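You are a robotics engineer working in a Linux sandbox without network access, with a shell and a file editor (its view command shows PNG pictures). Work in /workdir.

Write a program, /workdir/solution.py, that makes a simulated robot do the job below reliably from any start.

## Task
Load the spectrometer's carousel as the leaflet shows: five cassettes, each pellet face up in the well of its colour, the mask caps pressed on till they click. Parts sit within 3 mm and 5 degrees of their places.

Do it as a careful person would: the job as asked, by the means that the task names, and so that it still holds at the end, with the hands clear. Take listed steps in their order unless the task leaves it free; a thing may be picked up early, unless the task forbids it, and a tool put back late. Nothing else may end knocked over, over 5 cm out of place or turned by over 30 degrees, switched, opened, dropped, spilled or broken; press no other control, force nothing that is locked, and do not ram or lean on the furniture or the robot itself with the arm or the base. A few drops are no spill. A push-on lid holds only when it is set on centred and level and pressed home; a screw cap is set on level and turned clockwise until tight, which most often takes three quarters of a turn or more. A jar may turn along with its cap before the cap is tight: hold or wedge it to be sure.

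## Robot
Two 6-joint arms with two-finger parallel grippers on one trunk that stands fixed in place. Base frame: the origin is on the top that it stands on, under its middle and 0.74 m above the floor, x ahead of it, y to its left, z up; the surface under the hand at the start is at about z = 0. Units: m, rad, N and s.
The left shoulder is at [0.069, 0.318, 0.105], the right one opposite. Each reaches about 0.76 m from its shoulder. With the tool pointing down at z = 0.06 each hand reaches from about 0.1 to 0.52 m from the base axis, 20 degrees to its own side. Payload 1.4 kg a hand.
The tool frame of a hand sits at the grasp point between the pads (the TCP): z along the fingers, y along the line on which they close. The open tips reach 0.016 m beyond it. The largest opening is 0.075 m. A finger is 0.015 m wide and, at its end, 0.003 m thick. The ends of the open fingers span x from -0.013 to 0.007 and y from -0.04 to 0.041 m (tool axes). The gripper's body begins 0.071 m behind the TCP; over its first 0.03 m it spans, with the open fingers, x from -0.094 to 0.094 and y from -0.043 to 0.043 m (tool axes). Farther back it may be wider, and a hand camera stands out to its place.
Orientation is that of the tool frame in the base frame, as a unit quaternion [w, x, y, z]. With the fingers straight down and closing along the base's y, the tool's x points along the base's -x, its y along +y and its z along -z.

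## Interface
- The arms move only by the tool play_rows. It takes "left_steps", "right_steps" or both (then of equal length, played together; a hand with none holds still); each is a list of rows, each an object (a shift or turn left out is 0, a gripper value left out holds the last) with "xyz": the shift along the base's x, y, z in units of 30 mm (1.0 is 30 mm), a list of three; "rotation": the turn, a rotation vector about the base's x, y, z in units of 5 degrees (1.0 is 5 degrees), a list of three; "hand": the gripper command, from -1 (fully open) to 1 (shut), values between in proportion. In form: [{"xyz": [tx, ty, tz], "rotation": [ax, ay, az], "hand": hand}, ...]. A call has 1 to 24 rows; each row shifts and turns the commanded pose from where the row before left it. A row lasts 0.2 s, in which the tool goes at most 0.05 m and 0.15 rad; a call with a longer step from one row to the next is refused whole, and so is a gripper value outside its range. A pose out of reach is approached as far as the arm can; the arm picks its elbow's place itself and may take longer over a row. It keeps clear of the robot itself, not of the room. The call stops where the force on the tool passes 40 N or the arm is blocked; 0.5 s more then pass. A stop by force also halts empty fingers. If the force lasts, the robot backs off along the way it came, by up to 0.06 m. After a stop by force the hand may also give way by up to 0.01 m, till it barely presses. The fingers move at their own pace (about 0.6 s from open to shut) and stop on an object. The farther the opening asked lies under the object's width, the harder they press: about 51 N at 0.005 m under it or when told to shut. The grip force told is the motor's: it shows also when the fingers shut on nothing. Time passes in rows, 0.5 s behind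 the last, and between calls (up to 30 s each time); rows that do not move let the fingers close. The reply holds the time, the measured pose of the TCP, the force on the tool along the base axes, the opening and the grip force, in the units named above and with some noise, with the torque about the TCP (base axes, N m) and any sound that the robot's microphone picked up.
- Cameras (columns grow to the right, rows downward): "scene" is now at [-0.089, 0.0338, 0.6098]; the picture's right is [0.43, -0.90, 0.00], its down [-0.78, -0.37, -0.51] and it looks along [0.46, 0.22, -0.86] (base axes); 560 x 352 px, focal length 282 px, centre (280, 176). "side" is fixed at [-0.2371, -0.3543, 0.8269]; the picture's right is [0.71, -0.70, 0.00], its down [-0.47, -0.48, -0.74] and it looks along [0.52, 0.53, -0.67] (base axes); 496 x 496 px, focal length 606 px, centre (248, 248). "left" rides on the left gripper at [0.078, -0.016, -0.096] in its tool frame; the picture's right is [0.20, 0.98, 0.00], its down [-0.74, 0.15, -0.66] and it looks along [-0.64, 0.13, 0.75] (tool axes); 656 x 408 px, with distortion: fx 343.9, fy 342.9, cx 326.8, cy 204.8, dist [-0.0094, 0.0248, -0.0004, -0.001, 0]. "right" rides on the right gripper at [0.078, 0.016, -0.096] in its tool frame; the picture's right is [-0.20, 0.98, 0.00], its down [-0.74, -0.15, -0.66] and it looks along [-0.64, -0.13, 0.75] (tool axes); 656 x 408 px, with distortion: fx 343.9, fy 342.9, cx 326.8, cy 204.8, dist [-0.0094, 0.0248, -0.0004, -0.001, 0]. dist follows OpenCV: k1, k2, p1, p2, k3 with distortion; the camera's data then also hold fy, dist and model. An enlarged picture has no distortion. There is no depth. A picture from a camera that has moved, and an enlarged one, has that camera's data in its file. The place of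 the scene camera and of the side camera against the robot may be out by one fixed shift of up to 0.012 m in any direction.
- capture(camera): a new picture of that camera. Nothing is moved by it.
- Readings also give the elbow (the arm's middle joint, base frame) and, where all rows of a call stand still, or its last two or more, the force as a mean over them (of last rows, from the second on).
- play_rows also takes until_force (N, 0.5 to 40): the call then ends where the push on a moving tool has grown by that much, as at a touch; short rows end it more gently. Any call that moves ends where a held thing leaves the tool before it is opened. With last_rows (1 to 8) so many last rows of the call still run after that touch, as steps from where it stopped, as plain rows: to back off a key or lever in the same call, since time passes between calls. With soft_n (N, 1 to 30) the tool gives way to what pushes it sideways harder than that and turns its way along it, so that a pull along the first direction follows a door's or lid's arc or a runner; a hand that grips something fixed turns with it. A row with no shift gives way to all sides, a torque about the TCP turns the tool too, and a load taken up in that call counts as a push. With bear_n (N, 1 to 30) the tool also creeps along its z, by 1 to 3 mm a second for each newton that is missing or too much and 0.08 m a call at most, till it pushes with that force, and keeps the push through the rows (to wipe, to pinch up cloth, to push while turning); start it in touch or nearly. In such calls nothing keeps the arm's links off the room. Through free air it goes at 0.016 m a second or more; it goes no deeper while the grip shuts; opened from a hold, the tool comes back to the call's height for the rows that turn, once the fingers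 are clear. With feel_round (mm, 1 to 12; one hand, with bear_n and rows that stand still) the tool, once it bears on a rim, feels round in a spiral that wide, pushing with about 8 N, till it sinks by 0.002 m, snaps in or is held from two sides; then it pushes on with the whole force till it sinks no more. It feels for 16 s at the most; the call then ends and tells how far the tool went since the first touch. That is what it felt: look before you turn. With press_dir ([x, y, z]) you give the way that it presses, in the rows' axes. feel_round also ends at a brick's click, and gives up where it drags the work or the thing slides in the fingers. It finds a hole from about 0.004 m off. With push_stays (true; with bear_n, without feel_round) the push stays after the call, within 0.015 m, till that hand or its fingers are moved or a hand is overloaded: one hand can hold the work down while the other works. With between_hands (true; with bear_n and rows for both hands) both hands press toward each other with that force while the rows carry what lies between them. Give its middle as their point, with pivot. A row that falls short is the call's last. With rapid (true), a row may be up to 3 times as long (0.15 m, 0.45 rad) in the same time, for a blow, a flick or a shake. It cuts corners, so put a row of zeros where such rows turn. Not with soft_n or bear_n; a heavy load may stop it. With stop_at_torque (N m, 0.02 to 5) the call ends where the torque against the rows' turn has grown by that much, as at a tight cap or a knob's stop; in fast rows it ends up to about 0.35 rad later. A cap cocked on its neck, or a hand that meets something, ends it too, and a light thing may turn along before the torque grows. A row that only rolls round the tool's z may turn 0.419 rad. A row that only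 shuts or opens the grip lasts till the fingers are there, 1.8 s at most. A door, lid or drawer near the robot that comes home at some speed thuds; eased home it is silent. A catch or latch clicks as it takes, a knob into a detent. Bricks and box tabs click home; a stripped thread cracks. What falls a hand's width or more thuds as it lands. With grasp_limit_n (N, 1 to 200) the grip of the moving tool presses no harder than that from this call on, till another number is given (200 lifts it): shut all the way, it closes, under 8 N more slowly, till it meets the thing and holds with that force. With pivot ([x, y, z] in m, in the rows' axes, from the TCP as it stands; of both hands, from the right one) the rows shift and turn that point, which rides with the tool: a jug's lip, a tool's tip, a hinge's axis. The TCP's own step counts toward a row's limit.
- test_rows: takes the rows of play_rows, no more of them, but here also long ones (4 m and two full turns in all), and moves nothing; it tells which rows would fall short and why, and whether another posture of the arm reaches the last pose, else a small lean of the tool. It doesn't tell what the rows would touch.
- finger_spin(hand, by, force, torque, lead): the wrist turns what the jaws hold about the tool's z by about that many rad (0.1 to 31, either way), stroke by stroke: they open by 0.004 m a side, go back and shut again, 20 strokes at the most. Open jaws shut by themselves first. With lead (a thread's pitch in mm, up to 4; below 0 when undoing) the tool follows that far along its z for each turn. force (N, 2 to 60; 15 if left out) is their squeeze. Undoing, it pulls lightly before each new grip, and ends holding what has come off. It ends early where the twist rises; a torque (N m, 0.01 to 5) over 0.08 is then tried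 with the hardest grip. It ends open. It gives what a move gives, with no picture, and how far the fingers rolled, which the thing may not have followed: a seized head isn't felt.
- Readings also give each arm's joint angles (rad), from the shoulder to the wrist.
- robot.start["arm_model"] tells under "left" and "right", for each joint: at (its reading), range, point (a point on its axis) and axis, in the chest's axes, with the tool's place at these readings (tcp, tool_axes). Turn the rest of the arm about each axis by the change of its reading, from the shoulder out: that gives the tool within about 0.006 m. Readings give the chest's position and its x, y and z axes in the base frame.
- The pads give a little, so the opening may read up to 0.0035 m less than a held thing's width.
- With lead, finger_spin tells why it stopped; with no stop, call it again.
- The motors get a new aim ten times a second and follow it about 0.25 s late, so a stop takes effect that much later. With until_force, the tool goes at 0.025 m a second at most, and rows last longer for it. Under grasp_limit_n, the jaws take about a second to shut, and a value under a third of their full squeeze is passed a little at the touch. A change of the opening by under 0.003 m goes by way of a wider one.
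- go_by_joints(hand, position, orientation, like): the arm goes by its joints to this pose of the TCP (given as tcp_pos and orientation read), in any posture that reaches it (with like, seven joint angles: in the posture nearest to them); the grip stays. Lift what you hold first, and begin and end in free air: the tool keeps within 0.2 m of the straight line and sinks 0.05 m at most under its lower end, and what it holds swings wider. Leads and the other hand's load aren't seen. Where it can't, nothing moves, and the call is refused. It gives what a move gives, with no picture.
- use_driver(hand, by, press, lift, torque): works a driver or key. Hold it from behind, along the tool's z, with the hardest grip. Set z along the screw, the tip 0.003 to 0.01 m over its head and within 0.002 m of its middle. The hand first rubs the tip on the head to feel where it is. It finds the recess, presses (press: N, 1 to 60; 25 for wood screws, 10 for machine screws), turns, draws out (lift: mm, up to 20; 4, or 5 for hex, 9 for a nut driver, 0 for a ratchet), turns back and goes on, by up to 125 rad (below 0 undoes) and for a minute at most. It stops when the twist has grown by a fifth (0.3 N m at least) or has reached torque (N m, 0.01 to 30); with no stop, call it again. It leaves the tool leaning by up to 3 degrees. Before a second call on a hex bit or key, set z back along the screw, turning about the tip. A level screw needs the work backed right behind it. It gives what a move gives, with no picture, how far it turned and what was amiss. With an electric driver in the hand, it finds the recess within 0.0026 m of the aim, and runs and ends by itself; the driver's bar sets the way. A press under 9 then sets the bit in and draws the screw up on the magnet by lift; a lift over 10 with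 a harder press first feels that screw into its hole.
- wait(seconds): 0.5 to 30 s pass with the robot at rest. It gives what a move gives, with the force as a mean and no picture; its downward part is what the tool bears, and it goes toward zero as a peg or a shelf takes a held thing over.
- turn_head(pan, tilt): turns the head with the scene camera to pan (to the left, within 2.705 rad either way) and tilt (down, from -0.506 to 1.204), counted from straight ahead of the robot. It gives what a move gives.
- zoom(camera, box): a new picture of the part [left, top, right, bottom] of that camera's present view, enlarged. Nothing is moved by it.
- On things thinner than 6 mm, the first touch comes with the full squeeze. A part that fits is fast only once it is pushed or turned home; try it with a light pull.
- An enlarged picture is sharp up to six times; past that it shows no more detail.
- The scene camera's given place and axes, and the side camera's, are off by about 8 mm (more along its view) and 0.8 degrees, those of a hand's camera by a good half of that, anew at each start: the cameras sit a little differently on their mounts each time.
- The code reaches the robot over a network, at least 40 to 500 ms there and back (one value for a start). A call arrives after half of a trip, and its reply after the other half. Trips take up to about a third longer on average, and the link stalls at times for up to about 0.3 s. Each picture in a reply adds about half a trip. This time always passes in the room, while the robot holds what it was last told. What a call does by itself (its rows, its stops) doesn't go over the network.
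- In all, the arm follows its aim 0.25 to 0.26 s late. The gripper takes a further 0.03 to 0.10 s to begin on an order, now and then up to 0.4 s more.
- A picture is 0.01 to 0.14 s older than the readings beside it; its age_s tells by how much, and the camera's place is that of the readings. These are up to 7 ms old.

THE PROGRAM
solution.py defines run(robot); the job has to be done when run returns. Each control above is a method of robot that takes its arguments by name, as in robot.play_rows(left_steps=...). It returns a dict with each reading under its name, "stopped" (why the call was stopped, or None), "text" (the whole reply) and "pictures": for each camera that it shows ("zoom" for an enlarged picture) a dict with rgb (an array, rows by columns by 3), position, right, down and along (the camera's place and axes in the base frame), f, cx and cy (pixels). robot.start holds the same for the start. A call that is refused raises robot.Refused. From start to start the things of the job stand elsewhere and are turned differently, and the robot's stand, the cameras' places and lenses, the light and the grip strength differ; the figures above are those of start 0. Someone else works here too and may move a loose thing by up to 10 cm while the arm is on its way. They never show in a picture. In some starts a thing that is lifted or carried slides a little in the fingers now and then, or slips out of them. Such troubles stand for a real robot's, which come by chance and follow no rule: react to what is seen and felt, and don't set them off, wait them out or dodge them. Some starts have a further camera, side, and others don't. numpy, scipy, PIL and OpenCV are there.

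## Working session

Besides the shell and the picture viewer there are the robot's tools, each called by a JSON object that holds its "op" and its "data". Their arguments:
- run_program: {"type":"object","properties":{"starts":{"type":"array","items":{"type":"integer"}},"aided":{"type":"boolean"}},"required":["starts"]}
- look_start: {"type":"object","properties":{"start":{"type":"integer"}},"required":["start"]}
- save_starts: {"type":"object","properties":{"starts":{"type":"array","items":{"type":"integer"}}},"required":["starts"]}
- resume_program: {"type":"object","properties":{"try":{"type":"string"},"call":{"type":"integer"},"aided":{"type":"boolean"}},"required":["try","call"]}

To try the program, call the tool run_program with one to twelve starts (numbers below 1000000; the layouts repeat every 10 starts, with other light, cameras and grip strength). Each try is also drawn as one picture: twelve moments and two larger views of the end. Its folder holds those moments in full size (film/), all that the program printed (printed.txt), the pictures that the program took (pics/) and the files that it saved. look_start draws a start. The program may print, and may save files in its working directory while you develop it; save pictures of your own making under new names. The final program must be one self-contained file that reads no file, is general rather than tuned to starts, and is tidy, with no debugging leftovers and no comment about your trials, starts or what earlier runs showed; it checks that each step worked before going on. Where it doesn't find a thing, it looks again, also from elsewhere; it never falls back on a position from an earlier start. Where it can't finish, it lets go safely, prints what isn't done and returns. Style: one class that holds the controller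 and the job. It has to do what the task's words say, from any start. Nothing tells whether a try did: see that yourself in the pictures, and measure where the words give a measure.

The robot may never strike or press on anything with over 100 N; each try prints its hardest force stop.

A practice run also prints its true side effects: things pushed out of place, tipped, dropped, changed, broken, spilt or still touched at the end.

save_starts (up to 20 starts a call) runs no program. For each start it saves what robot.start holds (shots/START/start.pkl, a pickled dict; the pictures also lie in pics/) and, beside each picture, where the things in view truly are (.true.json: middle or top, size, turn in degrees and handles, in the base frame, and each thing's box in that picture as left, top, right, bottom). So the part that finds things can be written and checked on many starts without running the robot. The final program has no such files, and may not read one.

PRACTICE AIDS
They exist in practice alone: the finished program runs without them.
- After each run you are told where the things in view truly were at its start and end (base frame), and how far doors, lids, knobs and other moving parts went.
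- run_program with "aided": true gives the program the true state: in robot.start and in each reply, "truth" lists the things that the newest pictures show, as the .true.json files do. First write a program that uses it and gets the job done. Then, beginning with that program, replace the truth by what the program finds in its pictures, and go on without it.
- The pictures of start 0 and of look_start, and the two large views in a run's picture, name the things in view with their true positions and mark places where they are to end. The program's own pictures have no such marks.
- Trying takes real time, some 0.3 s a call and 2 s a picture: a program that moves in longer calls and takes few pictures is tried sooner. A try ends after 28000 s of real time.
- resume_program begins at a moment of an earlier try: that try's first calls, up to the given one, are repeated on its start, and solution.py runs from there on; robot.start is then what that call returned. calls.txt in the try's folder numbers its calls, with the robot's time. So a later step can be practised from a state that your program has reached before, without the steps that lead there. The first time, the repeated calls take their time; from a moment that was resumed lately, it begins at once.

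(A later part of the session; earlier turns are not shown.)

```bash
cd /workdir/dev; cat src/e_motion.py src/f_plan.py
```

```text
    # ---------------------------------------------------------------- moving

    @staticmethod
    def steps_between(path):
        """The tool's shifts and turns from each posture to the next."""
        places, axes = forward(np.asarray(path))
        turns = Rotation.from_matrix(axes[1:] @ axes[:-1].transpose(0, 2, 1)).as_rotvec()
        return np.diff(places[:, -1], axis=0), turns

    def rows_for(self, path):
        return [{"xyz": (shift / 0.03).tolist(), "rotation": (np.degrees(rotation) / 5).tolist()}
                for shift, rotation in zip(*self.steps_between(path))]

    def send(self, arm, commands, opening=None):
        """Plays a path of joint commands; raises RuntimeError where the arm doesn't get through."""
        path = [self.command[arm]]
        for command in commands:
            shifts, turns = self.steps_between(np.linspace(path[-1], command, 9))
            count = 1 + int(8 * max(norm(shifts).max() / 0.044, norm(turns).max() / 0.135))
            path += list(np.linspace(path[-1], command, count + 1)[1:])
        rows = self.rows_for(path)
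        if opening is not None:
            rows[0]["hand"] = float(1 - 2 * min(opening, WIDEST) / WIDEST)
        for first in range(0, len(rows), 24):
            self.reading = self.robot.play_rows(**{arm + "_steps": rows[first:first + 24]})
            self.snapped |= "snap" in self.reading["text"] or "click" in self.reading["text"]
            trouble = self.reading["stopped"] or ("out of reach" in self.reading["text"] and "it fell short")
            if trouble:
                self.take_up(arm)
                raise RuntimeError(f"the {arm} arm stopped: {trouble}")
        self.command[arm] = path[-1]

    def take_up(self, arm):
        """Makes the commanded pose known: the present one, or one a little above it."""
        for lift in (0.0, 0.03, 0.1):
            joints = np.clip(self.joints(arm) - lift * SHOULDER, LOWER, UPPER)
            places, axes = forward(joints)
            sign = -SIDE[arm]
            like = [sign * joints[0], joints[1], 0.0, *joints[2:4], sign * joints[4] + np.pi / 2, sign * joints[5]]
            try:
                self.reading = self.robot.go_by_joints(
                    hand=arm, position=(FOOT[arm] + places[-1]).tolist(), like=[float(angle) for angle in like],
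                    orientation=np.roll(Rotation.from_matrix(axes).as_quat(), 1).tolist())
            except self.robot.Refused:
                continue
            self.reading = self.robot.wait(seconds=0.5)
            break
        self.command[arm] = joints

    def follow(self, arm, path, opening=None, push=None, learn=False):
        """Takes the joints along a path, leading each by its friction, and leaves them unloaded.

        With push, a force at the fingertips is kept up on the way. With learn, the friction is
        corrected by what each joint falls short.
        """
        joints, way, commands = self.joints(arm), np.zeros(6, int), []
        far = abs(path[-1] - joints).max() > 0.03
        for goal in path:
            moving = abs(goal - joints) > 0.0012
            way, joints = np.where(moving, np.sign(goal - joints), way).astype(int), np.where(moving, goal, joints)
            lag = LAG + LAG_PER_LOAD * abs(weight(joints)) + self.extra_lag[arm][way, range(6)]
            load = 0 if push is None else push @ self.jacobian(arm, joints, PAD) / STIFFNESS
            commands.append(joints + way * lag + load)
        self.send(arm, commands + commands[-1:] * (1 + far) + [joints + load], opening)
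        if learn:
            short = np.clip(way * (joints - self.joints(arm)), -0.008, 0.008)
            self.extra_lag[arm][way, range(6)] = np.clip(self.extra_lag[arm][way, range(6)] + 0.5 * short,
                                                         -0.6 * LAG, 0.02)

    def grip(self, arm, opening):
        self.send(arm, [self.command[arm]], opening)
        return self.reading[arm + "_opening"]

    def check_way(self, arm, path):
        """Raises RuntimeError where the robot says that it would be in its own way on a path."""
        picked = [path[k] for k in np.unique(np.linspace(0, len(path) - 1, 24).astype(int))]
        reply = self.robot.test_rows(**{arm + "_steps": self.rows_for([self.command[arm], *picked])})
        if "hand would fall short" in reply["text"]:
            raise RuntimeError(reply["text"])

    def eased(self, corners):
        """Postures along a path with corners, a row apart, spaced for a gentle start and end."""
        fine = np.vstack([np.linspace(first, last, 16) for first, last in zip(corners, corners[1:])])
        shifts, turns = self.steps_between(fine)
        rows = np.r_[0, np.cumsum(np.maximum(norm(shifts) / 0.036, norm(turns) / 0.105) + 1e-9)]
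        counts = np.arange(1, int(rows[-1]) + 4)
        times = np.cumsum(np.minimum(1, np.minimum(counts / 2, counts[::-1] / 3)))
        return np.array([np.interp(times / times[-1] * rows[-1], rows, joint) for joint in fine.T]).T

    def raised(self, arm, joints, heights):
        """Postures with the tool higher by these heights: straight up, or else by the shoulder alone."""
        place, axes = self.pose(arm, joints)
        reach, heights = self.polar(arm, place)[1], np.reshape(heights, (-1, 1))
        straight = self.solve(arm, place + heights * UP, np.tile(axes, (len(heights), 1, 1)))
        if reach < 0.5 and np.isfinite(straight).all():
            return straight
        return joints - SHOULDER * heights / max(reach - 0.02, 0.1)

    def headroom(self, arm, joints, floor=CRUISE):
        """How far the hand, with what it holds, has to rise to be above a height."""
        centres, radii = self.body(arm, joints)
        return floor - (centres[:-5, 2] - radii[:-5]).min()

    def rise(self, arm, floor=CRUISE, opening=None):
        height = self.headroom(arm, self.joints(arm), floor)
        if height > 0.004:
            self.follow(arm, self.raised(arm, self.joints(arm), np.r_[0.003, np.linspace(0, height, 6)[1:]]), opening)

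    def settle(self, arm, point, target, tolerance, ahead=0.0):
        """Brings a point of the tool to a target with the shoulder and the wrist.

        With ahead, only the wrist moves: it aims so that lowering the shoulder by about that angle
        will bring the point there. Returns the angle that is then left.
        """
        for tries_left in range(5, -1, -1):
            joints = self.joints(arm) + ahead * SHOULDER
            place, axes = self.pose(arm, joints)
            jacobian, step = self.jacobian(arm, joints, point)[:, (1, 3, 4)], np.zeros(6)
            step[[1, 3, 4]] = np.linalg.solve(jacobian.T @ jacobian + 0.04 ** 2 * np.eye(3),
                                              jacobian.T @ (target - place - axes @ point))
            if ahead:
                ahead, step[1] = ahead + step[1], 0
            if norm(jacobian @ step[[1, 3, 4]]) < tolerance or not tries_left:
                return ahead
            self.follow(arm, [self.joints(arm) + step], learn=True)

    # ---------------------------------------------------------------- planning

    def gaps(self, arm, joints, opening, cylinders, laden=True):
        """For each posture: the gap to known things, to ground never seen bare, and the lowest height."""
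        centres, radii = self.body(arm, joints, opening, laden)
        centres, radii, upper_arm = centres[:, :-2], radii[:-2], centres[:, None, -5:]
        cylinders = np.array(cylinders)
        near = (cylinders[:, :2] + cylinders[:, 2:3] > centres[..., :2].min((0, 1)) - 0.07).all(1)
        near &= (cylinders[:, :2] - cylinders[:, 2:3] < centres[..., :2].max((0, 1)) + 0.07).all(1)
        x, y, radius, foot, top = np.float32(cylinders[near]).T
        east, north, high = np.float32(np.moveaxis(centres, -1, 0)[..., None])
        known = np.maximum(np.hypot(east - x, north - y) - radius, np.maximum(foot - high, high - top))
        known = (known.min(-1, initial=1) - radii - 0.003 * (radii > 0)).min(-1)
        own = (norm(centres[:, :-13, None] - upper_arm).min(-1) - radii[:-13]).min(-1) - 0.03
        unknown = (centres[..., 2] / 6 - self.inland[self.cell(centres)] - radii).min(-1)
        return np.minimum(known, own), unknown, (centres[..., 2] - radii - 0.003 * (radii > 0)).min(-1)

    def risks(self, arm, joints, opening, cylinders):
        """What speaks against each of some postures at a part; infinite where one can't be taken."""
        costs, valid = np.full(len(joints), np.inf), np.isfinite(joints).all(-1)
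        if valid.any():
            joints = joints[valid]
            known, unknown, lowest = self.gaps(arm, joints, opening, cylinders, laden=False)
            cost = 5 * np.exp(-known / 0.004) + 40 * np.clip(0.02 - unknown, 0, 0.1)
            cost += np.exp(-np.minimum(joints - LOWER, UPPER - joints) / 0.1).sum(-1)
            for other, shunned in self.shunned:
                cost += 3 * (other == arm) * np.exp(-(norm(joints - shunned) / 0.3) ** 2)
            costs[valid] = np.where((known > 0.0005) & (lowest > 0.001), cost, np.inf)
        return costs

    @staticmethod
    def hold_at(part, lean):
        """Where an upright part's foot and axis lie in the frame of a tool that grips it at a lean."""
        axis = attitude(0, lean).T @ UP
        across = np.interp(lean, (-0.6, 0.35, 1.0), (-0.007, -0.003, 0.002))
        corner = min((x - across) * axis[0] for x in (-0.01, 0.005))
        return Record(part=part, lean=lean, axis=axis, aside=False,
                      foot=np.array([across, 0, PAD[2]]) - (KINDS[part.kind].hold - corner) * axis)

    def stance(self, arm, hold, foot, cylinders):
        """The best posture and opening for a hand whose part stands upright at a place, or None."""
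        side = unit(np.cross(np.cross(hold.axis, (0, 1, 0)), hold.axis))
        axes = turn(2, self.polar(arm, foot)[0] + HEADINGS) @ np.array([np.cross(side, hold.axis), side, hold.axis])
        joints, found = self.solve(arm, foot - axes @ hold.foot, axes), []
        for margin, extra in ((0.007, 0), (0.0035, 1.5)):
            opening = 2 * (KINDS[hold.part.kind].radius + margin)
            costs = self.risks(arm, joints, opening, cylinders) + 0.7 * HEADINGS ** 2 + extra
            if np.isfinite(costs.min()):
                found.append(Record(arm=arm, hold=hold, opening=opening, cost=costs.min(), joints=joints[costs.argmin()]))
        return self.cheapest(found)

    @staticmethod
    def cheapest(plans):
        return min(filter(None, plans), key=lambda plan: plan.cost, default=None)

    def main_arm(self):
        return min(SIDE, key=lambda arm: self.polar(arm, self.carousel())[1])

    def placing(self, hold, well):
        foot = np.r_[self.foot(well)[:2], KINDS[hold.part.kind].seat]
        return self.stance(self.main_arm(), hold, foot, self.obstacles([well, hold.part, *well.stack]))

    def plan(self, part, well=None, spared=()):
        """The cheapest way to take up a part: for a well, for setting it aside, or failing that to drag it nearer."""
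        main, cylinders, plans = self.main_arm(), self.obstacles([part, *spared]), []
        holds = [self.hold_at(part, lean) for lean in LEANS]
        placings = [well and self.placing(hold, well) for hold in holds]
        detour = 4 + min((placing.cost + 3 * (placing.hold.lean - 0.33) ** 2 for placing in placings if placing), default=0)
        for arm in SIDE:
            for hold, placing in zip(holds, placings):
                grasp = self.stance(arm, hold, self.foot(part), cylinders)
                if grasp:
                    direct = placing.cost + 30 * max(0, hold.lean - 0.55, 0.1 - hold.lean) if placing else np.inf
                    grasp.aside, grasp.stroke = arm != main or direct > detour, None
                    grasp.cost += 3 * (hold.lean - 0.33) ** 2 + (detour + 2 * (arm != main) if grasp.aside else direct)
                    plans.append(grasp)
        return self.cheapest(plans) or self.cheapest(self.plan_drag(arm, part, cylinders) for arm in SIDE)

    def plan_drag(self, arm, part, cylinders):
        """A stroke that draws a far part toward the arm with the shut fingers on its top, or None."""
        form, top = KINDS[part.kind], self.top(part)
        bearing, reach = self.polar(arm, top)
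        if reach < 0.62:
            return None
        x, y, radius, foot, _ = np.array(cylinders).T[..., None]
        length, plans = np.clip(reach - 0.63, 0.02, 0.04), []
        poses = [attitude(bearing + heading, lean, roll) for heading in np.arange(-0.5, 0.51, 0.1)
                 for lean in np.arange(1.05, 1.36, 0.05) for roll in (-np.pi / 2, np.pi / 2)]
        axes = np.array(poses)
        for veer in (0, -0.35, 0.35, -0.7, 0.7):
            way = -turn(2, bearing + veer)[:, 0]
            lane = top + np.linspace(0.3, 1, 4)[:, None] * length * way
            if ((np.hypot(lane[:, 0] - x, lane[:, 1] - y) < radius + form.radius + 0.002) & (foot < 0.03)).any():
                continue
            for beyond in (0.01, 0.005, 0.0, -0.005, -0.01):
                first = top - beyond * way
                ends = [self.solve(arm, tip - axes @ PAD, axes) for tip in (first, first + length * way)]
                costs = sum(self.risks(arm, joints, 0, cylinders) for joints in ends) / 2
                costs += 20 + abs(veer) - 300 * beyond + 4 * (1 + axes[:, 2, 2])
                if np.isfinite(costs.min()):
                    plans.append(Record(arm=arm, hold=Record(part=part), opening=0, cost=costs.min(),
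                                        joints=ends[0][costs.argmin()], stroke=length * way))
        return self.cheapest(plans)

    def plan_clearing(self, part, depth=2):
        """A plan for a neighbour that keeps the hand from a part, or None."""
        others = [thing for kind in ORDER for thing in self.loose(kind) if thing is not part]
        others = sorted(others, key=lambda thing: norm(self.foot(thing) - self.foot(part)))[:6]
        others = [thing for thing in others if norm(self.foot(thing) - self.foot(part)) < 0.2]
        blockers = [thing for thing in others if self.plan(part, spared=[thing])]
        if not blockers and self.plan(part, spared=others):
            blockers = others
        plan = self.cheapest(self.plan(thing) for thing in blockers)
        if not plan and depth > 1:
            plan = self.cheapest(self.plan_clearing(thing, depth - 1) for thing in blockers[:3])
        return plan

    def plan_aside(self, arm):
        """A stance that sets the held part on free table where the main arm takes it easily, or None."""
        main, hold, cylinders = self.main_arm(), self.held[arm], self.obstacles()
        room = CELL * cv2.distanceTransform(np.uint8(self.bare & ~self.taken()), cv2.DIST_L2, 5)
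        costs = 40 * np.maximum(0, 0.075 - room) + 1.5 * norm(GROUND - self.pose(arm)[0]) + norm(GROUND - self.carousel())
        costs += 10 * np.maximum(0, abs(self.polar(main, GROUND)[1] - 0.38) - 0.12)
        costs[room < KINDS[hold.part.kind].radius + 0.008], plans = np.inf, []
        for _ in range(60):
            spot, cost = GROUND.reshape(-1, 3)[costs.argmin()], costs.min()
            if len(plans) == 6 or np.isinf(cost):
                break
            costs[norm(GROUND - spot) < 0.04] = np.inf
            stance = self.stance(arm, hold, spot, cylinders)
            again = stance and self.cheapest(self.stance(main, self.hold_at(hold.part, lean), spot, cylinders)
                                             for lean in (0.2, 0.4))
            if again:
                stance.cost, stance.foot = stance.cost + again.cost + cost, spot
                plans.append(stance)
        return self.cheapest(plans)

    def route(self, arm, goal, opening):
        """A path of postures to a goal that keeps clear of the things, by way of higher or more folded ones."""
        start, cylinders = self.joints(arm), self.obstacles()
        options = [[start, goal], [start, np.r_[goal[0], start[1:]], goal], [start, np.r_[start[0], goal[1:]], goal]]
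        for height in (0.02, 0.04, 0.08):
            first, last = (self.raised(arm, joints, height)[0] for joints in (start, goal))
            options += [[start, first, goal], [start, last, goal], [start, first, last, goal]]
        for share in (0.3, 0.6, 1.0):
            first, last = (joints + share * (FOLDED - joints) * (1 - SWING) for joints in (start, goal))
            options += [[start, first, goal], [start, last, goal], [start, first, last, goal]]
        plans = []
        for corners in options:
            path = self.eased(corners)
            fine = np.vstack([start, path, (path[1:] + path[:-1]) / 2, goal])
            known, unknown, lowest = self.gaps(arm, fine, opening, cylinders)
            if known.min() > min(0.003, known[0] - 0.001) and ((fine >= LOWER - 0.04) & (fine <= UPPER + 0.04)).all():
                cost = 0.1 * len(path) + 10 * np.exp(-known / 0.006).mean() + 10 * np.exp(-known.min() / 0.006)
                cost += 200 * np.clip(0.02 - unknown, 0, 0.1).mean() + 100 * np.clip(0.02 - unknown, 0, 0.1).max()
                plans.append(Record(path=path, cost=cost + 300 * max(0, CRUISE - 0.008 - lowest.min())))
        return [plan.path for plan in sorted(plans, key=lambda plan: plan.cost)]

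    def make_room(self, arm, postures):
        """Folds the other arm and swings it to where it keeps clear of some postures of this one."""
        other = next(other for other in SIDE if other != arm)
        centres, radii = self.body(arm, np.array(postures))
        now = self.joints(other)

        def gap(joints):
            balls, sizes = self.body(other, joints)
            return (norm(centres[:, radii > 0, None] - balls[::3]) - radii[radii > 0, None] - sizes[::3]).min()

        if abs(now - FOLDED)[1:].max() > 0.1 or gap(now) < 0.05:
            swings = SIDE[other] * np.arange(-0.4, 2.3, 0.2)
            swing = max(swings, key=lambda swing: min(gap(FOLDED + swing * SWING), 0.09) - 0.005 * abs(swing - now[0]))
            self.travel(other, FOLDED + swing * SWING, alone=True)

    def travel(self, arm, goal, opening=None, onward=(), alone=False):
        """Takes an arm to a posture through free air, if it can also go onward from there."""
        trouble = f"the {arm} arm has no free way"
        for path in self.route(arm, goal, self.reading[arm + "_opening"] if opening is None else opening)[:3]:
            if not alone:
                self.make_room(arm, [*path, *onward])
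            try:
                self.check_way(arm, [*path, *onward])
            except RuntimeError as error:
                trouble = error
                continue
            return self.follow(arm, path, opening)
        raise RuntimeError(trouble)
```

```bash
cd /workdir/dev; cat src/g_skill.py src/h_job.py src/z_run.py
```

```text
    # ---------------------------------------------------------------- handling the parts

    def hover(self, stance, floor=CRUISE):
        """Goes to a posture above a stance from which the hand's camera sees the place."""
        arm = stance.arm
        above = self.raised(arm, stance.joints, self.headroom(arm, stance.joints, floor))[0]
        place, axes = self.pose(arm, above)
        back = axes[:, 2] * (1, 1, 0)
        lookout = self.solve(arm, place - unit(back) * 0.1 * max(0, norm(back) - 0.3), axes)
        opening = None if self.held[arm] else stance.opening
        if self.risks(arm, lookout[None], stance.opening, self.obstacles())[0] > 2:
            lookout = above
        self.travel(arm, lookout, opening, [above, stance.joints])

    def lower(self, arm, goal, height):
        """Goes over a posture, then straight down to a height above it."""
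        start = max(height, self.pose(arm)[0][2] - self.pose(arm, goal)[0][2])
        heights = height + (start - height) * np.linspace(1, 0, 4 + int((start - height) / 0.008)) ** 1.5
        path = self.raised(arm, goal, heights)
        self.follow(arm, [*self.eased([self.joints(arm), path[0]]), *path[1:]])

    def sight(self, plan):
        """Hovers over the part of a plan and finds it afresh; returns how far its place was off."""
        part = plan.hold.part
        expected = self.foot(part)
        self.hover(plan)
        if part not in self.look(plan.arm, ORDER, focus=expected).seen:
            part.score -= 2
            if part.score <= 0:
                self.lose(part)
            raise RuntimeError(f"a {part.kind} isn't where it was")
        return self.foot(part) - expected

    def pick(self, grasp):
        arm, hold, part = grasp.arm, grasp.hold, grasp.hold.part
        self.sight(grasp)
        form, foot, axes = KINDS[part.kind], self.foot(part), self.pose(arm, grasp.joints)[1]
        goal, cylinders = self.solve(arm, foot - axes @ hold.foot, axes), self.obstacles([part])
        if self.risks(arm, goal[None], grasp.opening, cylinders)[0] > grasp.cost + 3:
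            raise RuntimeError(f"a {part.kind} needs another grasp")
        height = form.height - form.hold + 0.004
        self.lower(arm, goal, height)
        place, axes = self.pose(arm, self.raised(arm, goal, height)[0])
        self.settle(arm, hold.foot, place + axes @ hold.foot, 0.2 * (grasp.opening - 2 * form.radius))
        self.lower(arm, goal, 0)
        self.settle(arm, hold.foot, foot, 0.0012)
        if abs(self.grip(arm, 0) + 0.0013 - 2 * form.radius) > 0.003:
            self.grip(arm, grasp.opening)
            self.set_down(part, foot, 0.01)
            raise RuntimeError(f"the fingers missed a {part.kind}")
        place, axes = self.pose(arm)
        self.held[arm] = Record(part=part, foot=(foot - place) @ axes * (1, 0, 1), aside=grasp.aside,
                                axis=unit(part.axis @ axes * (1, 0, 1)))
        self.forget(part)
        away = sum((unit(foot - (x, y, foot[2])) for x, y, radius, low, top in cylinders
                    if np.hypot(*(foot[:2] - (x, y))) < radius + form.radius + 0.003 and low < 0.03 and top > foot[2] + 0.005),
                   np.zeros(3))
        beside = self.solve(arm, place + 0.005 * unit(away) + 0.0005 * UP, axes)
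        if away.any() and np.isfinite(beside).all():
            self.follow(arm, np.linspace(self.joints(arm), beside, 3)[1:])
        self.rise(arm)
        self.check_hold(arm)

    def check_hold(self, arm):
        if self.reading[arm + "_opening"] < 0.008:
            raise RuntimeError(f"a {self.held[arm].part.kind} slipped out of the fingers")

    def drag(self, plan):
        arm, part = plan.arm, plan.hold.part
        shift = self.sight(plan)
        place, axes = self.pose(arm, plan.joints)
        path = self.solve(arm, place + shift + np.linspace(0, 1, 9)[:, None] * plan.stroke, np.tile(axes, (9, 1, 1)))
        if not np.isfinite(path).all():
            raise RuntimeError(f"a {part.kind} needs another stroke")
        self.lower(arm, path[0], 0.01)
        place, axes = self.pose(arm, self.raised(arm, path[0], 0.01)[0])
        self.settle(arm, PAD, place + axes @ PAD, 0.002)
        self.follow(arm, [*self.raised(arm, path[0], [0.006, 0.003]), *path], push=-KINDS[part.kind].drag * UP)
        self.set_down(part, self.foot(part) + 0.7 * plan.stroke, 0.012)
        self.rise(arm)

    def measure_hold(self, view):
        """Finds in a picture how the part lies in the fingers."""
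        arm = view.camera
        hold, (place, axes) = self.held[arm], self.pose(arm)
        form, (foot, axis) = KINDS[hold.part.kind], self.held_pose(arm)
        fit = self.fit(view, hold.part.kind, foot, axis, lean=0.06)
        if not fit or fit.quality < 0.5:
            raise RuntimeError(f"the {hold.part.kind} in the fingers isn't recognised")
        miss = fit.top - foot - form.height * axis
        known = np.eye(3) * (0.0008 if norm(miss) < 0.0025 else 0.004) ** 2
        top = fit.top - fit.spread @ np.linalg.solve(known + fit.spread, miss)
        hold.axis = unit(fit.axis @ axes * (1, 0, 1))
        hold.foot = (top - place) @ axes - form.height * hold.axis

    def release(self, stance, foot, spread, floor=CRUISE):
        """Opens the fingers round a part that stands at a place and lifts the hand off it."""
        arm, part = stance.arm, stance.hold.part
        self.send(arm, [self.joints(arm)])
        self.grip(arm, stance.opening)
        self.held[arm] = None
        self.set_down(part, foot, spread)
        self.rise(arm, floor)

    def set_aside(self, arm):
        stance = self.plan_aside(arm)
        if not stance:
            raise RuntimeError("there is no free place on the table")
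        self.hover(stance)
        self.check_hold(arm)
        self.lower(arm, stance.joints, 0.002)
        self.follow(arm, [stance.joints], push=-0.5 * UP)
        self.release(stance, self.held_pose(arm)[0] * (1, 1, 0), 0.004)
        self.look(arm)

    def insert(self, arm, well):
        hold, part = self.held[arm], self.held[arm].part
        form, stance = KINDS[part.kind], self.placing(hold, well)
        below = (well.stack or [well])[-1]
        floor = max(self.top(below)[2] + 0.024, CRUISE)
        self.hover(stance, floor)
        self.check_hold(arm)
        view = self.look(arm)
        self.measure_hold(view)
        if below not in view.seen:
            raise RuntimeError(f"the {below.kind} of the {well.colour} well isn't seen")
        stance = self.placing(hold, well)
        if not stance:
            raise RuntimeError(f"the {part.kind} lies awkwardly in the fingers")
        seat = np.r_[self.foot(below if part.kind != "cap" else well.stack[0])[:2], form.seat]
        axes = self.pose(arm, stance.joints)[1]
        goal = self.solve(arm, seat - axes @ hold.foot, axes)
        for entry in form.entries:
            self.enter(arm, goal, seat, entry - form.seat)
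        self.seat(arm, goal, seat)
        self.release(stance, seat, 0.004, max(floor, form.seat + form.height + 0.012))
        part.well = well
        well.stack.append(part)
        self.check_seat(arm, well)

    def enter(self, arm, goal, seat, height):
        """Aims the held part at a guide whose mouth is at a height above its seat, and starts it in."""
        point, reach = self.held[arm].foot, self.polar(arm, seat)[1] - 0.02
        mouth = self.raised(arm, goal, height - 0.001)[0]
        self.lower(arm, mouth - 0.005 / reach * SHOULDER, 0)
        ahead = self.settle(arm, point, seat + (height - 0.001) * UP, 0.0005, ahead=0.005 / reach)
        ahead += min(0.004, height - 0.001) / reach
        self.follow(arm, self.joints(arm) + np.linspace(0.25, 1, 4)[:, None] * ahead * SHOULDER)

    def seat(self, arm, goal, seat):
        """Lowers the held part onto its seat; a cap is pressed until it clicks."""
        kind, self.snapped = self.held[arm].part.kind, False
        height = self.held_pose(arm)[0][2] - seat[2]
        if height > 0.003:
            self.follow(arm, self.raised(arm, goal, np.linspace(height, 0, 2 + int(height / 0.004))[1:]))
        for force in (4, 10, 16, 24) if kind == "cap" else (1,):
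            self.follow(arm, [self.joints(arm)], push=-force * UP)
            if self.snapped and force > 4:
                break
        if self.held_pose(arm)[0][2] > seat[2] + 0.0035 and not self.snapped:
            raise RuntimeError(f"the {kind} didn't go in")

    def check_seat(self, arm, well):
        """Looks whether the part that was put in last sits centred and level."""
        part = well.stack[-1]
        view = self.look(arm)
        if part in view.seen and norm((self.foot(part) - self.foot(well))[:2]) < 0.003:
            part.failures = 0
            return
        raise RuntimeError(f"the {part.kind} in the {well.colour} well doesn't sit right")

    # ---------------------------------------------------------------- the job

    def missing(self):
        """The kinds of which fewer than five are known."""
        known = [thing.kind for thing in self.things] + [hold.part.kind for hold in self.held.values() if hold]
        return [kind for kind in ("cap", "support", "body", "pellet", "well") if known.count(kind) < 5]

    def survey(self, swing):
        """Folds both arms aside and looks over the whole table with the scene camera."""
        for arm in SIDE:
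            self.travel(arm, FOLDED + SWING * SIDE[arm] * swing, alone=True)
        size = np.array(self.robot.start["pictures"]["scene"]["rgb"].shape[1::-1])
        half = size / 2 * min(1, self.robot.start["pictures"]["scene"]["f"] / 620)
        middle = np.r_[size / 2 - half, size / 2 + half]
        low = np.r_[size[0] / 2 - 1.3 * half[0], size[1] - 2.6 * half[1], size[0] / 2 + 1.3 * half[0], size[1]]
        tiles = [(pan, 1.17, middle) for pan in (0.55, -0.55)] + [(pan, 0.76, middle) for pan in (-1.2, -0.6, 0, 0.6, 1.2)]
        tiles += [(1.6, 1.17, middle), (1.4, 1.2, low), (-1.4, 1.2, low), (-1.6, 1.17, middle)]
        for pan, tilt, box in tiles:
            self.reading = self.robot.turn_head(pan=pan, tilt=tilt)
            self.look("scene", ("cap", "support", "body", "pellet", "well"),
                      [int(edge) for edge in np.clip(box, 0, np.tile(size, 2))])

    def viewpoints(self, arm, bearings, reaches, headings):
        """The postures above the table, at all these combinations, that are clear of everything."""
        bearing, reach, heading = (grid.ravel() for grid in np.meshgrid(bearings, reaches, headings, indexing="ij"))
        places = self.base(arm) + reach[:, None] * turn(2, bearing)[..., 0] + 0.135 * UP
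        joints = self.solve(arm, places, attitude(bearing + heading, np.interp(reach, (0.3, 0.5), (0.05, 0.3))))
        joints = joints[np.isfinite(joints).all(-1)]
        if len(joints):
            known, unknown, _ = self.gaps(arm, joints, WIDEST, self.obstacles())
            joints = joints[(known > 0.015) & (unknown > 0.015)]
        return joints

    def calibrate(self, arm):
        """Shows a hand's camera the known things from several postures, which tells the arm's errors."""
        if arm in self.calibrated:
            return
        bearing, reach = self.polar(arm, self.carousel())
        reaches, views = min(reach, 0.44) * np.array([1, 0.85, 0.7, 0.55]), []
        postures = [FOLDED + SWING * bearing]
        for swing, heading in ((0, 0), (-0.25, 0.9), (0.25, -0.9)):
            postures += list(self.viewpoints(arm, bearing + swing, reaches, heading)[:1])
        for posture in postures:
            self.travel(arm, posture, WIDEST)
            views.append(self.look(arm, self.missing()))
        self.find_fingertips(views)
        self.calibrated.append(arm)

    def explore(self):
        """Looks with a hand's camera at the part of the table where most is still in doubt."""
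        table = np.zeros(self.bare.shape, np.uint8)
        cv2.fillConvexPoly(table, cv2.convexHull(cv2.findNonZero(np.uint8(self.bare))), 1)
        doubt = self.doubt * table * (self.in_reach(GROUND) & ~self.taken())
        cells = np.argsort(-doubt, axis=None)[:1500]
        points, doubt, plans = GROUND.reshape(-1, 3)[cells] + 0.01 * UP, doubt.ravel()[cells], []
        for arm in SIDE:
            view = self.view_of(arm, self.robot.start["pictures"][arm])
            screens = [cylinder for cylinder in self.obstacles() if cylinder[4] > 0.015]
            for joints in self.viewpoints(arm, np.arange(-2.4, 2.5, 0.3), (0.17, 0.3, 0.45), (0, -0.9, 0.9, -1.6, 1.6)):
                view.joints = joints
                self.place_view(view)
                pixels, depth = self.project(view, points)
                shown = (depth > 0.05) & (norm(points - view.eye) < 0.45) & self.open_at(view, pixels, 30)
                gain = doubt[shown][~self.shadowed(view, points[shown], screens)].sum()
                gain *= (1 if arm in self.calibrated else 0.3) / (4 + norm(joints - self.joints(arm)))
                shunned = any(other == arm and norm(joints - posture) < 0.1 for other, posture in self.shunned)
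                plans.append(Record(arm=arm, joints=joints, cost=-gain * (not shunned)))
        plan = self.cheapest(plans)
        self.shunned.append((plan.arm, plan.joints))
        self.calibrate(plan.arm)
        self.travel(plan.arm, plan.joints, WIDEST)
        self.look(plan.arm, self.missing())

    def next_wells(self):
        """The kind of part that is due, and the wells that lack it, the far ones first."""
        wells = sorted(self.loose("well"), key=lambda well: -self.polar(self.main_arm(), self.foot(well))[1])
        stage = min(len(well.stack) for well in wells)
        return (ORDER[stage], [well for well in wells if len(well.stack) == stage]) if stage < len(ORDER) else (None, [])

    def fetch(self, kind, wells):
        """Takes up a part that is due, or makes one easier to take."""
        main = self.main_arm()
        parts = sorted(self.loose(kind), key=lambda part: part.failures + self.polar(main, self.foot(part))[1])
        pairs = [(part, well) for well in wells for part in parts if part.colour in ("plain", well.colour)]
        if not pairs:
            return self.explore()
        plan = next(filter(None, (self.plan(part, well) for part, well in pairs[:5])), None)
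        plan = plan or next(filter(None, (self.plan_clearing(part) for part, _ in pairs[:5])), None)
        if not plan:
            raise RuntimeError(f"no hand can get at a {kind}")
        if plan.arm not in self.calibrated:
            return self.calibrate(plan.arm)
        try:
            (self.pick if plan.stroke is None else self.drag)(plan)
        except RuntimeError:
            self.shunned.append((plan.arm, plan.joints))
            plan.hold.part.failures += 1
            raise

    def deliver(self, arm, kind, wells):
        """Puts the held part in its well, or on the table where it has to be gripped anew."""
        hold = self.held[arm]
        wells = [well for well in wells if hold.part.kind == kind and hold.part.colour in ("plain", well.colour)]
        well = not hold.aside and next((well for well in wells if self.placing(hold, well)), None)
        if not well:
            return self.set_aside(arm)
        try:
            self.insert(arm, well)
        except RuntimeError:
            hold.part.failures += 1
            hold.aside = hold.part.failures % 3 == 0
            raise

    def recover(self):
        """Lifts both hands clear after a mishap and notes what has left the fingers."""
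        for arm in SIDE:
            if self.held[arm] and self.reading[arm + "_opening"] < 0.008:
                self.doubt += np.exp(-(norm(GROUND - self.pose(arm)[0] * (1, 1, 0)) / 0.12) ** 2)
                self.held[arm] = None
            over = len(self.loose("well")) == 5 and norm((self.pose(arm)[0] - self.carousel())[:2]) < DISC_RADIUS
            self.rise(arm, 0.09 if over else CRUISE)

    def load(self):
        self.view_of("scene", self.robot.start["pictures"]["scene"])
        for arm in SIDE:
            self.take_up(arm)
            self.follow(arm, self.eased([self.joints(arm), FOLDED + SWING * self.joints(arm)[0]]))
        self.survey(1.1)
        self.calibrate(self.main_arm())
        for _ in range(10):
            if self.missing():
                self.explore()
        mishaps = 0
        for _ in range(150):
            kind, wells = self.next_wells()
            if not wells or mishaps > 12:
                break
            try:
                arm = next((arm for arm in SIDE if self.held[arm]), None)
                self.deliver(arm, kind, wells) if arm else self.fetch(kind, wells)
            except RuntimeError as error:
                print(f"Trying again: {error}")
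                mishaps += 1
                self.recover()
        for arm in SIDE:
            self.travel(arm, FOLDED + SWING * SIDE[arm] * 1.1, alone=True)


def run(robot):
    CarouselLoader(robot).load()
```

```bash
cd /workdir/dev; cat t_dbg.py ld.py tv.py sub.py build.sh; ls /workdir /workdir/dev; ls /workdir/runs 2>/dev/null
```

```text
import pickle,time,traceback,zlib
np.set_printoptions(precision=1,suppress=True,linewidth=200)
class Spy:
    def __init__(s,robot,L): s.r=robot; s.L=L; s.start=robot.start; s.Refused=robot.Refused; s.n=0; s.calls=[]; s.truth=robot.start.get('truth') or []
    def __getattr__(s,name):
        f=getattr(s.r,name)
        def g(**k):
            s.n+=1; r=f(**k)
            if r.get('truth') and name!='test_rows': s.truth=r['truth']
            if 'pictures' in r and r['pictures']: s.pic=r['pictures']
            if name=='play_rows' and (r['stopped'] or 'heard' in r['text'] and 'snap' not in r['text']): s.L.say('   !! %s | %s'%(r['stopped'],[l for l in r['text'].split('\n') if 'heard' in l]),True)
            if name=='play_rows': s.calls.append((s.n,s.L.tag,len(list(k.values())[0]),{a:b for a,b in r.items() if a not in('pictures','text','truth')}))
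            return r
        return g
class Debug(CarouselLoader):
    def __init__(s,robot):
        s.tag=''; s.t0=time.time(); s.out=open('trace.txt','w'); s.logf=open('log.pkl','wb'); s.views=0; s.depth=0
        pickle.dump(robot.start,s.logf); super().__init__(Spy(robot,s))
    def say(s,t,loud=False):
        t='[%d v%d] %s'%(s.robot.n,s.views,t); s.out.write(t+'\n'); s.out.flush()
        if loud: print(t[:170])
    def snap(s):
        d={k:v for k,v in s.__dict__.items() if k not in('robot','out','logf','last_view','reading')}
        for k in('doubt','inland','votes'): d[k]=np.float16(d[k])
        d['last_view']={k:v and Record(joints=getattr(v,'joints',None)) for k,v in s.last_view.items()}
        d['reading']={k:v for k,v in s.reading.items() if k not in('pictures','truth','arm_model')}
        return zlib.compress(pickle.dumps(d),1)
    def picture(s,camera,box=None):
        st=s.snap(); v=super().picture(camera,box); pic=dict(s.robot.pic['zoom' if box else camera]); pic['png']=cv2.imencode('.png',pic.pop('rgb'))[1]
        pickle.dump(dict(cam=camera,tag=s.tag,pic=pic,state=st,truth=s.robot.truth,call=s.robot.n),s.logf); s.logf.flush(); s.views+=1
        return v
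    def name(s,t): return '%s%s%s'%('' if t.colour=='plain' else t.colour+' ',t.kind,s.foot(t)[:2]*1e3)
    def look(s,camera,discover=(),box=None,focus=None):
        before=list(s.things); v=super().look(camera,discover,box,focus)
        s.say('  look %s seen %d new %s lost %s missing %s'%(camera,len(v.seen),[s.name(t) for t in s.things if t not in before] if camera!='scene' else '',[s.name(t) for t in before if t not in s.things],s.missing()))
        return v
    def near(s,p,kind):
        T=[t for t in s.robot.truth if kind in t['name'].replace('pellet support','support')]
        if not T: return ''
        t=min(T,key=lambda t:norm(np.array(t['centre'])-p)); return 'truth%s tilt %s'%(np.array(t['centre'])*1e3,t['tilt']) if norm(np.array(t['centre'])-p)<.05 else ''
    def desc(s,p):
        pl,ax=s.pose(p.arm,p.joints); return '%s %s cost %.1f lean %.2f open %.0f q %s'%(p.arm,s.name(p.hold.part),p.cost,np.arccos(-ax[2,2]),p.opening*1e3,np.degrees(p.joints).round())
    def pick(s,p):
        s.tag='pick'; s.say('PICK %s%s'%(s.desc(p),' ASIDE' if p.aside else '')); super().pick(p); h=s.held[p.arm]
        s.say('  held w %.1f foot err %s'%(s.reading[p.arm+'_opening']*1e3,(h.foot-p.hold.foot)*1e3))
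    def drag(s,p):
        s.tag='drag'; s.say('DRAG %s stroke %s %s'%(s.desc(p),p.stroke*1e3,s.near(s.top(p.hold.part),p.hold.part.kind))); super().drag(p); s.say('  dragged '+s.near(s.top(p.hold.part),p.hold.part.kind))
    def sight(s,p):
        d=super().sight(p); s.say('  sight %s q %.2f %s'%(d*1e3,p.hold.part.fit.quality,s.near(s.top(p.hold.part),p.hold.part.kind))); return d
    def settle(s,arm,point,target,tol,ahead=0.0):
        def err(a): pl,ax=s.pose(arm,s.joints(arm)+a*SHOULDER); return (pl+ax@point-target)*1e3
        n=s.robot.n; e=err(ahead); a=super().settle(arm,point,target,tol,ahead); s.say('  settle %s -> %s in %d'%(e,err(a),s.robot.n-n)); return a
    def measure_hold(s,view):
        h=s.held[view.camera]; f,a=h.foot.copy(),h.axis.copy(); super().measure_hold(view); p,ax=s.held_pose(view.camera)
        s.say('  hold dfoot %s daxis %s at %s %s'%((h.foot-f)*1e3,np.degrees(h.axis-a),(p+ax*KINDS[h.part.kind].height/2)*1e3,s.near(p,h.part.kind)))
    def insert(s,arm,well):
        s.tag='insert'; s.say('INSERT %s %s'%(s.held[arm].part.kind,s.name(well))); super().insert(arm,well)
    def enter(s,arm,goal,seat,height):
        super().enter(arm,goal,seat,height); s.say('  entered %s (mouth %.0f)'%((s.held_pose(arm)[0]-seat)*1e3,height*1e3))
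    def seat(s,arm,goal,seat):
        try: super().seat(arm,goal,seat)
        finally: s.say('  seated %s snap %s F %s %s'%((s.held_pose(arm)[0]-seat)*1e3,s.snapped,s.reading[arm+'_ft_force'],s.near(seat+UP*.01,s.held[arm].part.kind)))
    def check_seat(s,arm,well):
        part=well.stack[-1]
        try: super().check_seat(arm,well)
        finally: s.say('  check off %s lean %s q %.2f %s'%((s.foot(part)-s.foot(well))[:2]*1e3,np.degrees(part.fit.axis[:2]),part.fit.quality,s.near(s.top(part),part.kind)))
    def set_aside(s,arm): s.tag='aside'; s.say('ASIDE'); super().set_aside(arm)
    def explore(s): s.tag='explore'; s.say('EXPLORE %s'%s.missing()); super().explore()
    def calibrate(s,arm):
        if arm in s.calibrated: return
        s.tag='cal'; s.say('CALIBRATE '+arm); super().calibrate(arm); e=s.state[BLOCK[arm]]; s.say('  base %s off %s mount %s'%(e[SHIFT]*1e3,np.degrees(e[OFFSET]),e[MOUNT_SHIFT]*1e3))
    def recover(s): s.say('RECOVER '+traceback.format_exc().strip().split('\n')[-1][:200]); super().recover()
def run(robot):
    L=Debug(robot)
    try: L.load()
    except Exception: L.say(traceback.format_exc()); print(traceback.format_exc()[-600:])
    L.say('END stacks %s real %.0f sim %.0f'%([len(w.stack) for w in L.loose('well')],time.time()-L.t0,L.reading['clock']),True)
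    pickle.dump(L.robot.calls,open('calls.pkl','wb')); pickle.dump(L.snap(),open('end.pkl','wb'))
import pickle,glob,json,time,sys,os
sys.path.insert(0,'/workdir/dev')
exec(compile(''.join(open(f).read() for f in sorted(glob.glob('/workdir/dev/src/*.py'))),'/workdir/solution.py','exec'))
from plot import grid
np.set_printoptions(precision=1,suppress=True,linewidth=200)
def load(name):
    D=pickle.load(open(glob.glob('/workdir/runs/%s/log.pkl'%name)[0],'rb'))
    for e in D['log']: e['pic']['rgb']=cv2.imdecode(e['pic'].pop('png'),1)
    return D
def draw(L,view,fits,k=1,lab=None):
    im=cv2.resize(view.rgb[:,:,::-1].copy(),None,fx=k,fy=k)
    im[cv2.resize(cv2.morphologyEx(view.covered,cv2.MORPH_GRADIENT,np.ones((2,2))),None,fx=k,fy=k)>0]=(0,255,0)
    for f in fits:
        _,px,_,sh=L.outline(view,f.kind,f.foot,f.axis); col={'well':(255,255,0),'body':(255,255,255),'support':(0,255,0),'pellet':(255,0,255),'cap':(0,0,255)}[f.kind]
        for p in px[sh]: cv2.circle(im,tuple(np.int32((p+.5)*k)),0 if k<2 else 1,col,-1)
        cv2.putText(im,'%s%d'%(f.kind[0],f.quality*100) if lab is None else lab(f),tuple(np.int32(L.project(view,f.top)[0]*k)),0,.45,col,1)
    return im
import zlib
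def logs(name):
    f=open(glob.glob('/workdir/runs/%s/log.pkl'%name)[0],'rb'); start=pickle.load(f); E=[]
    while True:
        try: E.append(pickle.load(f))
        except EOFError: return start,E
def restore(start,e):
    L=CarouselLoader(Record(start=start)); d=pickle.loads(zlib.decompress(e if isinstance(e,bytes) else e['state']))
    for k in('doubt','inland','votes'): d[k]=np.float64(d[k])
    L.__dict__.update(d)
    if isinstance(e,bytes): return L
    pic=dict(e['pic']); pic['rgb']=cv2.imdecode(pic.pop('png'),1); return L,L.view_of(e['cam'],pic)
"""tv.py run view... [-k kind] [-d]: replays views (numbered from 1 as in trace.txt)"""
from ld import *
a=sys.argv[1:]; kinds=a[a.index('-k')+1].split(',') if '-k' in a else []
start,E=logs(a[0]); ims=[]
for i in [int(x) for x in a[1:] if x.isdigit()]:
    L,v=restore(start,E[i-1]); things=list(L.things); L.observe(v,L.missing() or ORDER if '-d' in a else ()); F=[Record(kind=x.kind,foot=L.foot(x),top=L.top(x),axis=x.axis,quality=x.fit.quality) for x in v.seen]
    for x in things:
        if x.kind in kinds and x not in v.seen:
            pts,_,_,sh=L.outline(v,x.kind,L.foot(x),x.axis); scr=v.screens+[L.cylinder(o) for o in things if o is not x]; share=np.mean(sh&~L.shadowed(v,pts,scr))
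            if sh.mean()>.1:
                f=L.fit(v,x.kind,L.foot(x),x.axis,scr); print(i,x.kind,x.colour,L.foot(x)*1e3,'shown %.2f share %.2f'%(sh.mean(),share),f and ('q %.2f'%f.quality,L.colour_of(v,f,1.4),(f.top-L.top(x))*1e3,'s %.1f'%L.correct(v,L.top(x),f.top,f.spread,x.slot,True)))
    if v.camera in SIDE and L.held[v.camera]:
        f=L.fit(v,L.held[v.camera].part.kind,*L.held_pose(v.camera),lean=.06); F+=[f] if f else []
    im=draw(L,v,F); cv2.putText(im,str(i),(5,20),0,.7,(0,255,255),2); ims.append(im)
cv2.imwrite('/tmp/a.png',grid(ims,min(3,len(ims))))
def sub(f,a,b,n=1):
    f='/workdir/dev/src/'+f; s=open(f).read(); assert a in s,(f,a); open(f,'w').write(s.replace(a,b,n))
#!/bin/sh
# build.sh [tail.py]: assembles solution.py; with a tail, a practice version
cd /workdir/dev; cat src/*.py "$@" > ../solution.py; python3 -m py_compile ../solution.py && wc -l ../solution.py; rm -rf ../__pycache__
/workdir:
dev
m.png
pics
runs
s.png
shots
solution.py
start0

/workdir/dev:
ba.py
ba1.py
ba2.py
ba3.py
base0.py
base1.py
build.sh
e1.py
e2.py
e3.py
e4.py
e5.py
e6.py
f1.py
f2.py
kin.py
km.py
lay.py
ld.py
plot.py
sh.py
src
sub.py
t_collect.py
t_dbg.py
tc.py
tf.py
tm.py
to.py
tp.py
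tq.py
tv.py
002_start0
003_start0
004_start0
005_start0
006_start0
007_start0
008_start0
009_start0
010_start0
011_start11
012_start10
012_start11
012_start12
012_start13
012_start14
012_start15
012_start16
012_start17
012_start18
012_start19
013_start10
```

```bash
cd /workdir; ls runs/013_start10 runs/013_start10/film | head -40
```

```text
runs/013_start10:
calls.pkl
calls.txt
end.pkl
film
film.png
log.pkl
pics
printed.txt
solution.py
trace.txt

runs/013_start10/film:
00_0s.png
01_37s.png
02_74s.png
03_115s.png
04_169s.png
05_241s.png
06_339s.png
07_467s.png
08_646s.png
09_760s.png
10_890s.png
11_1032s.png
```

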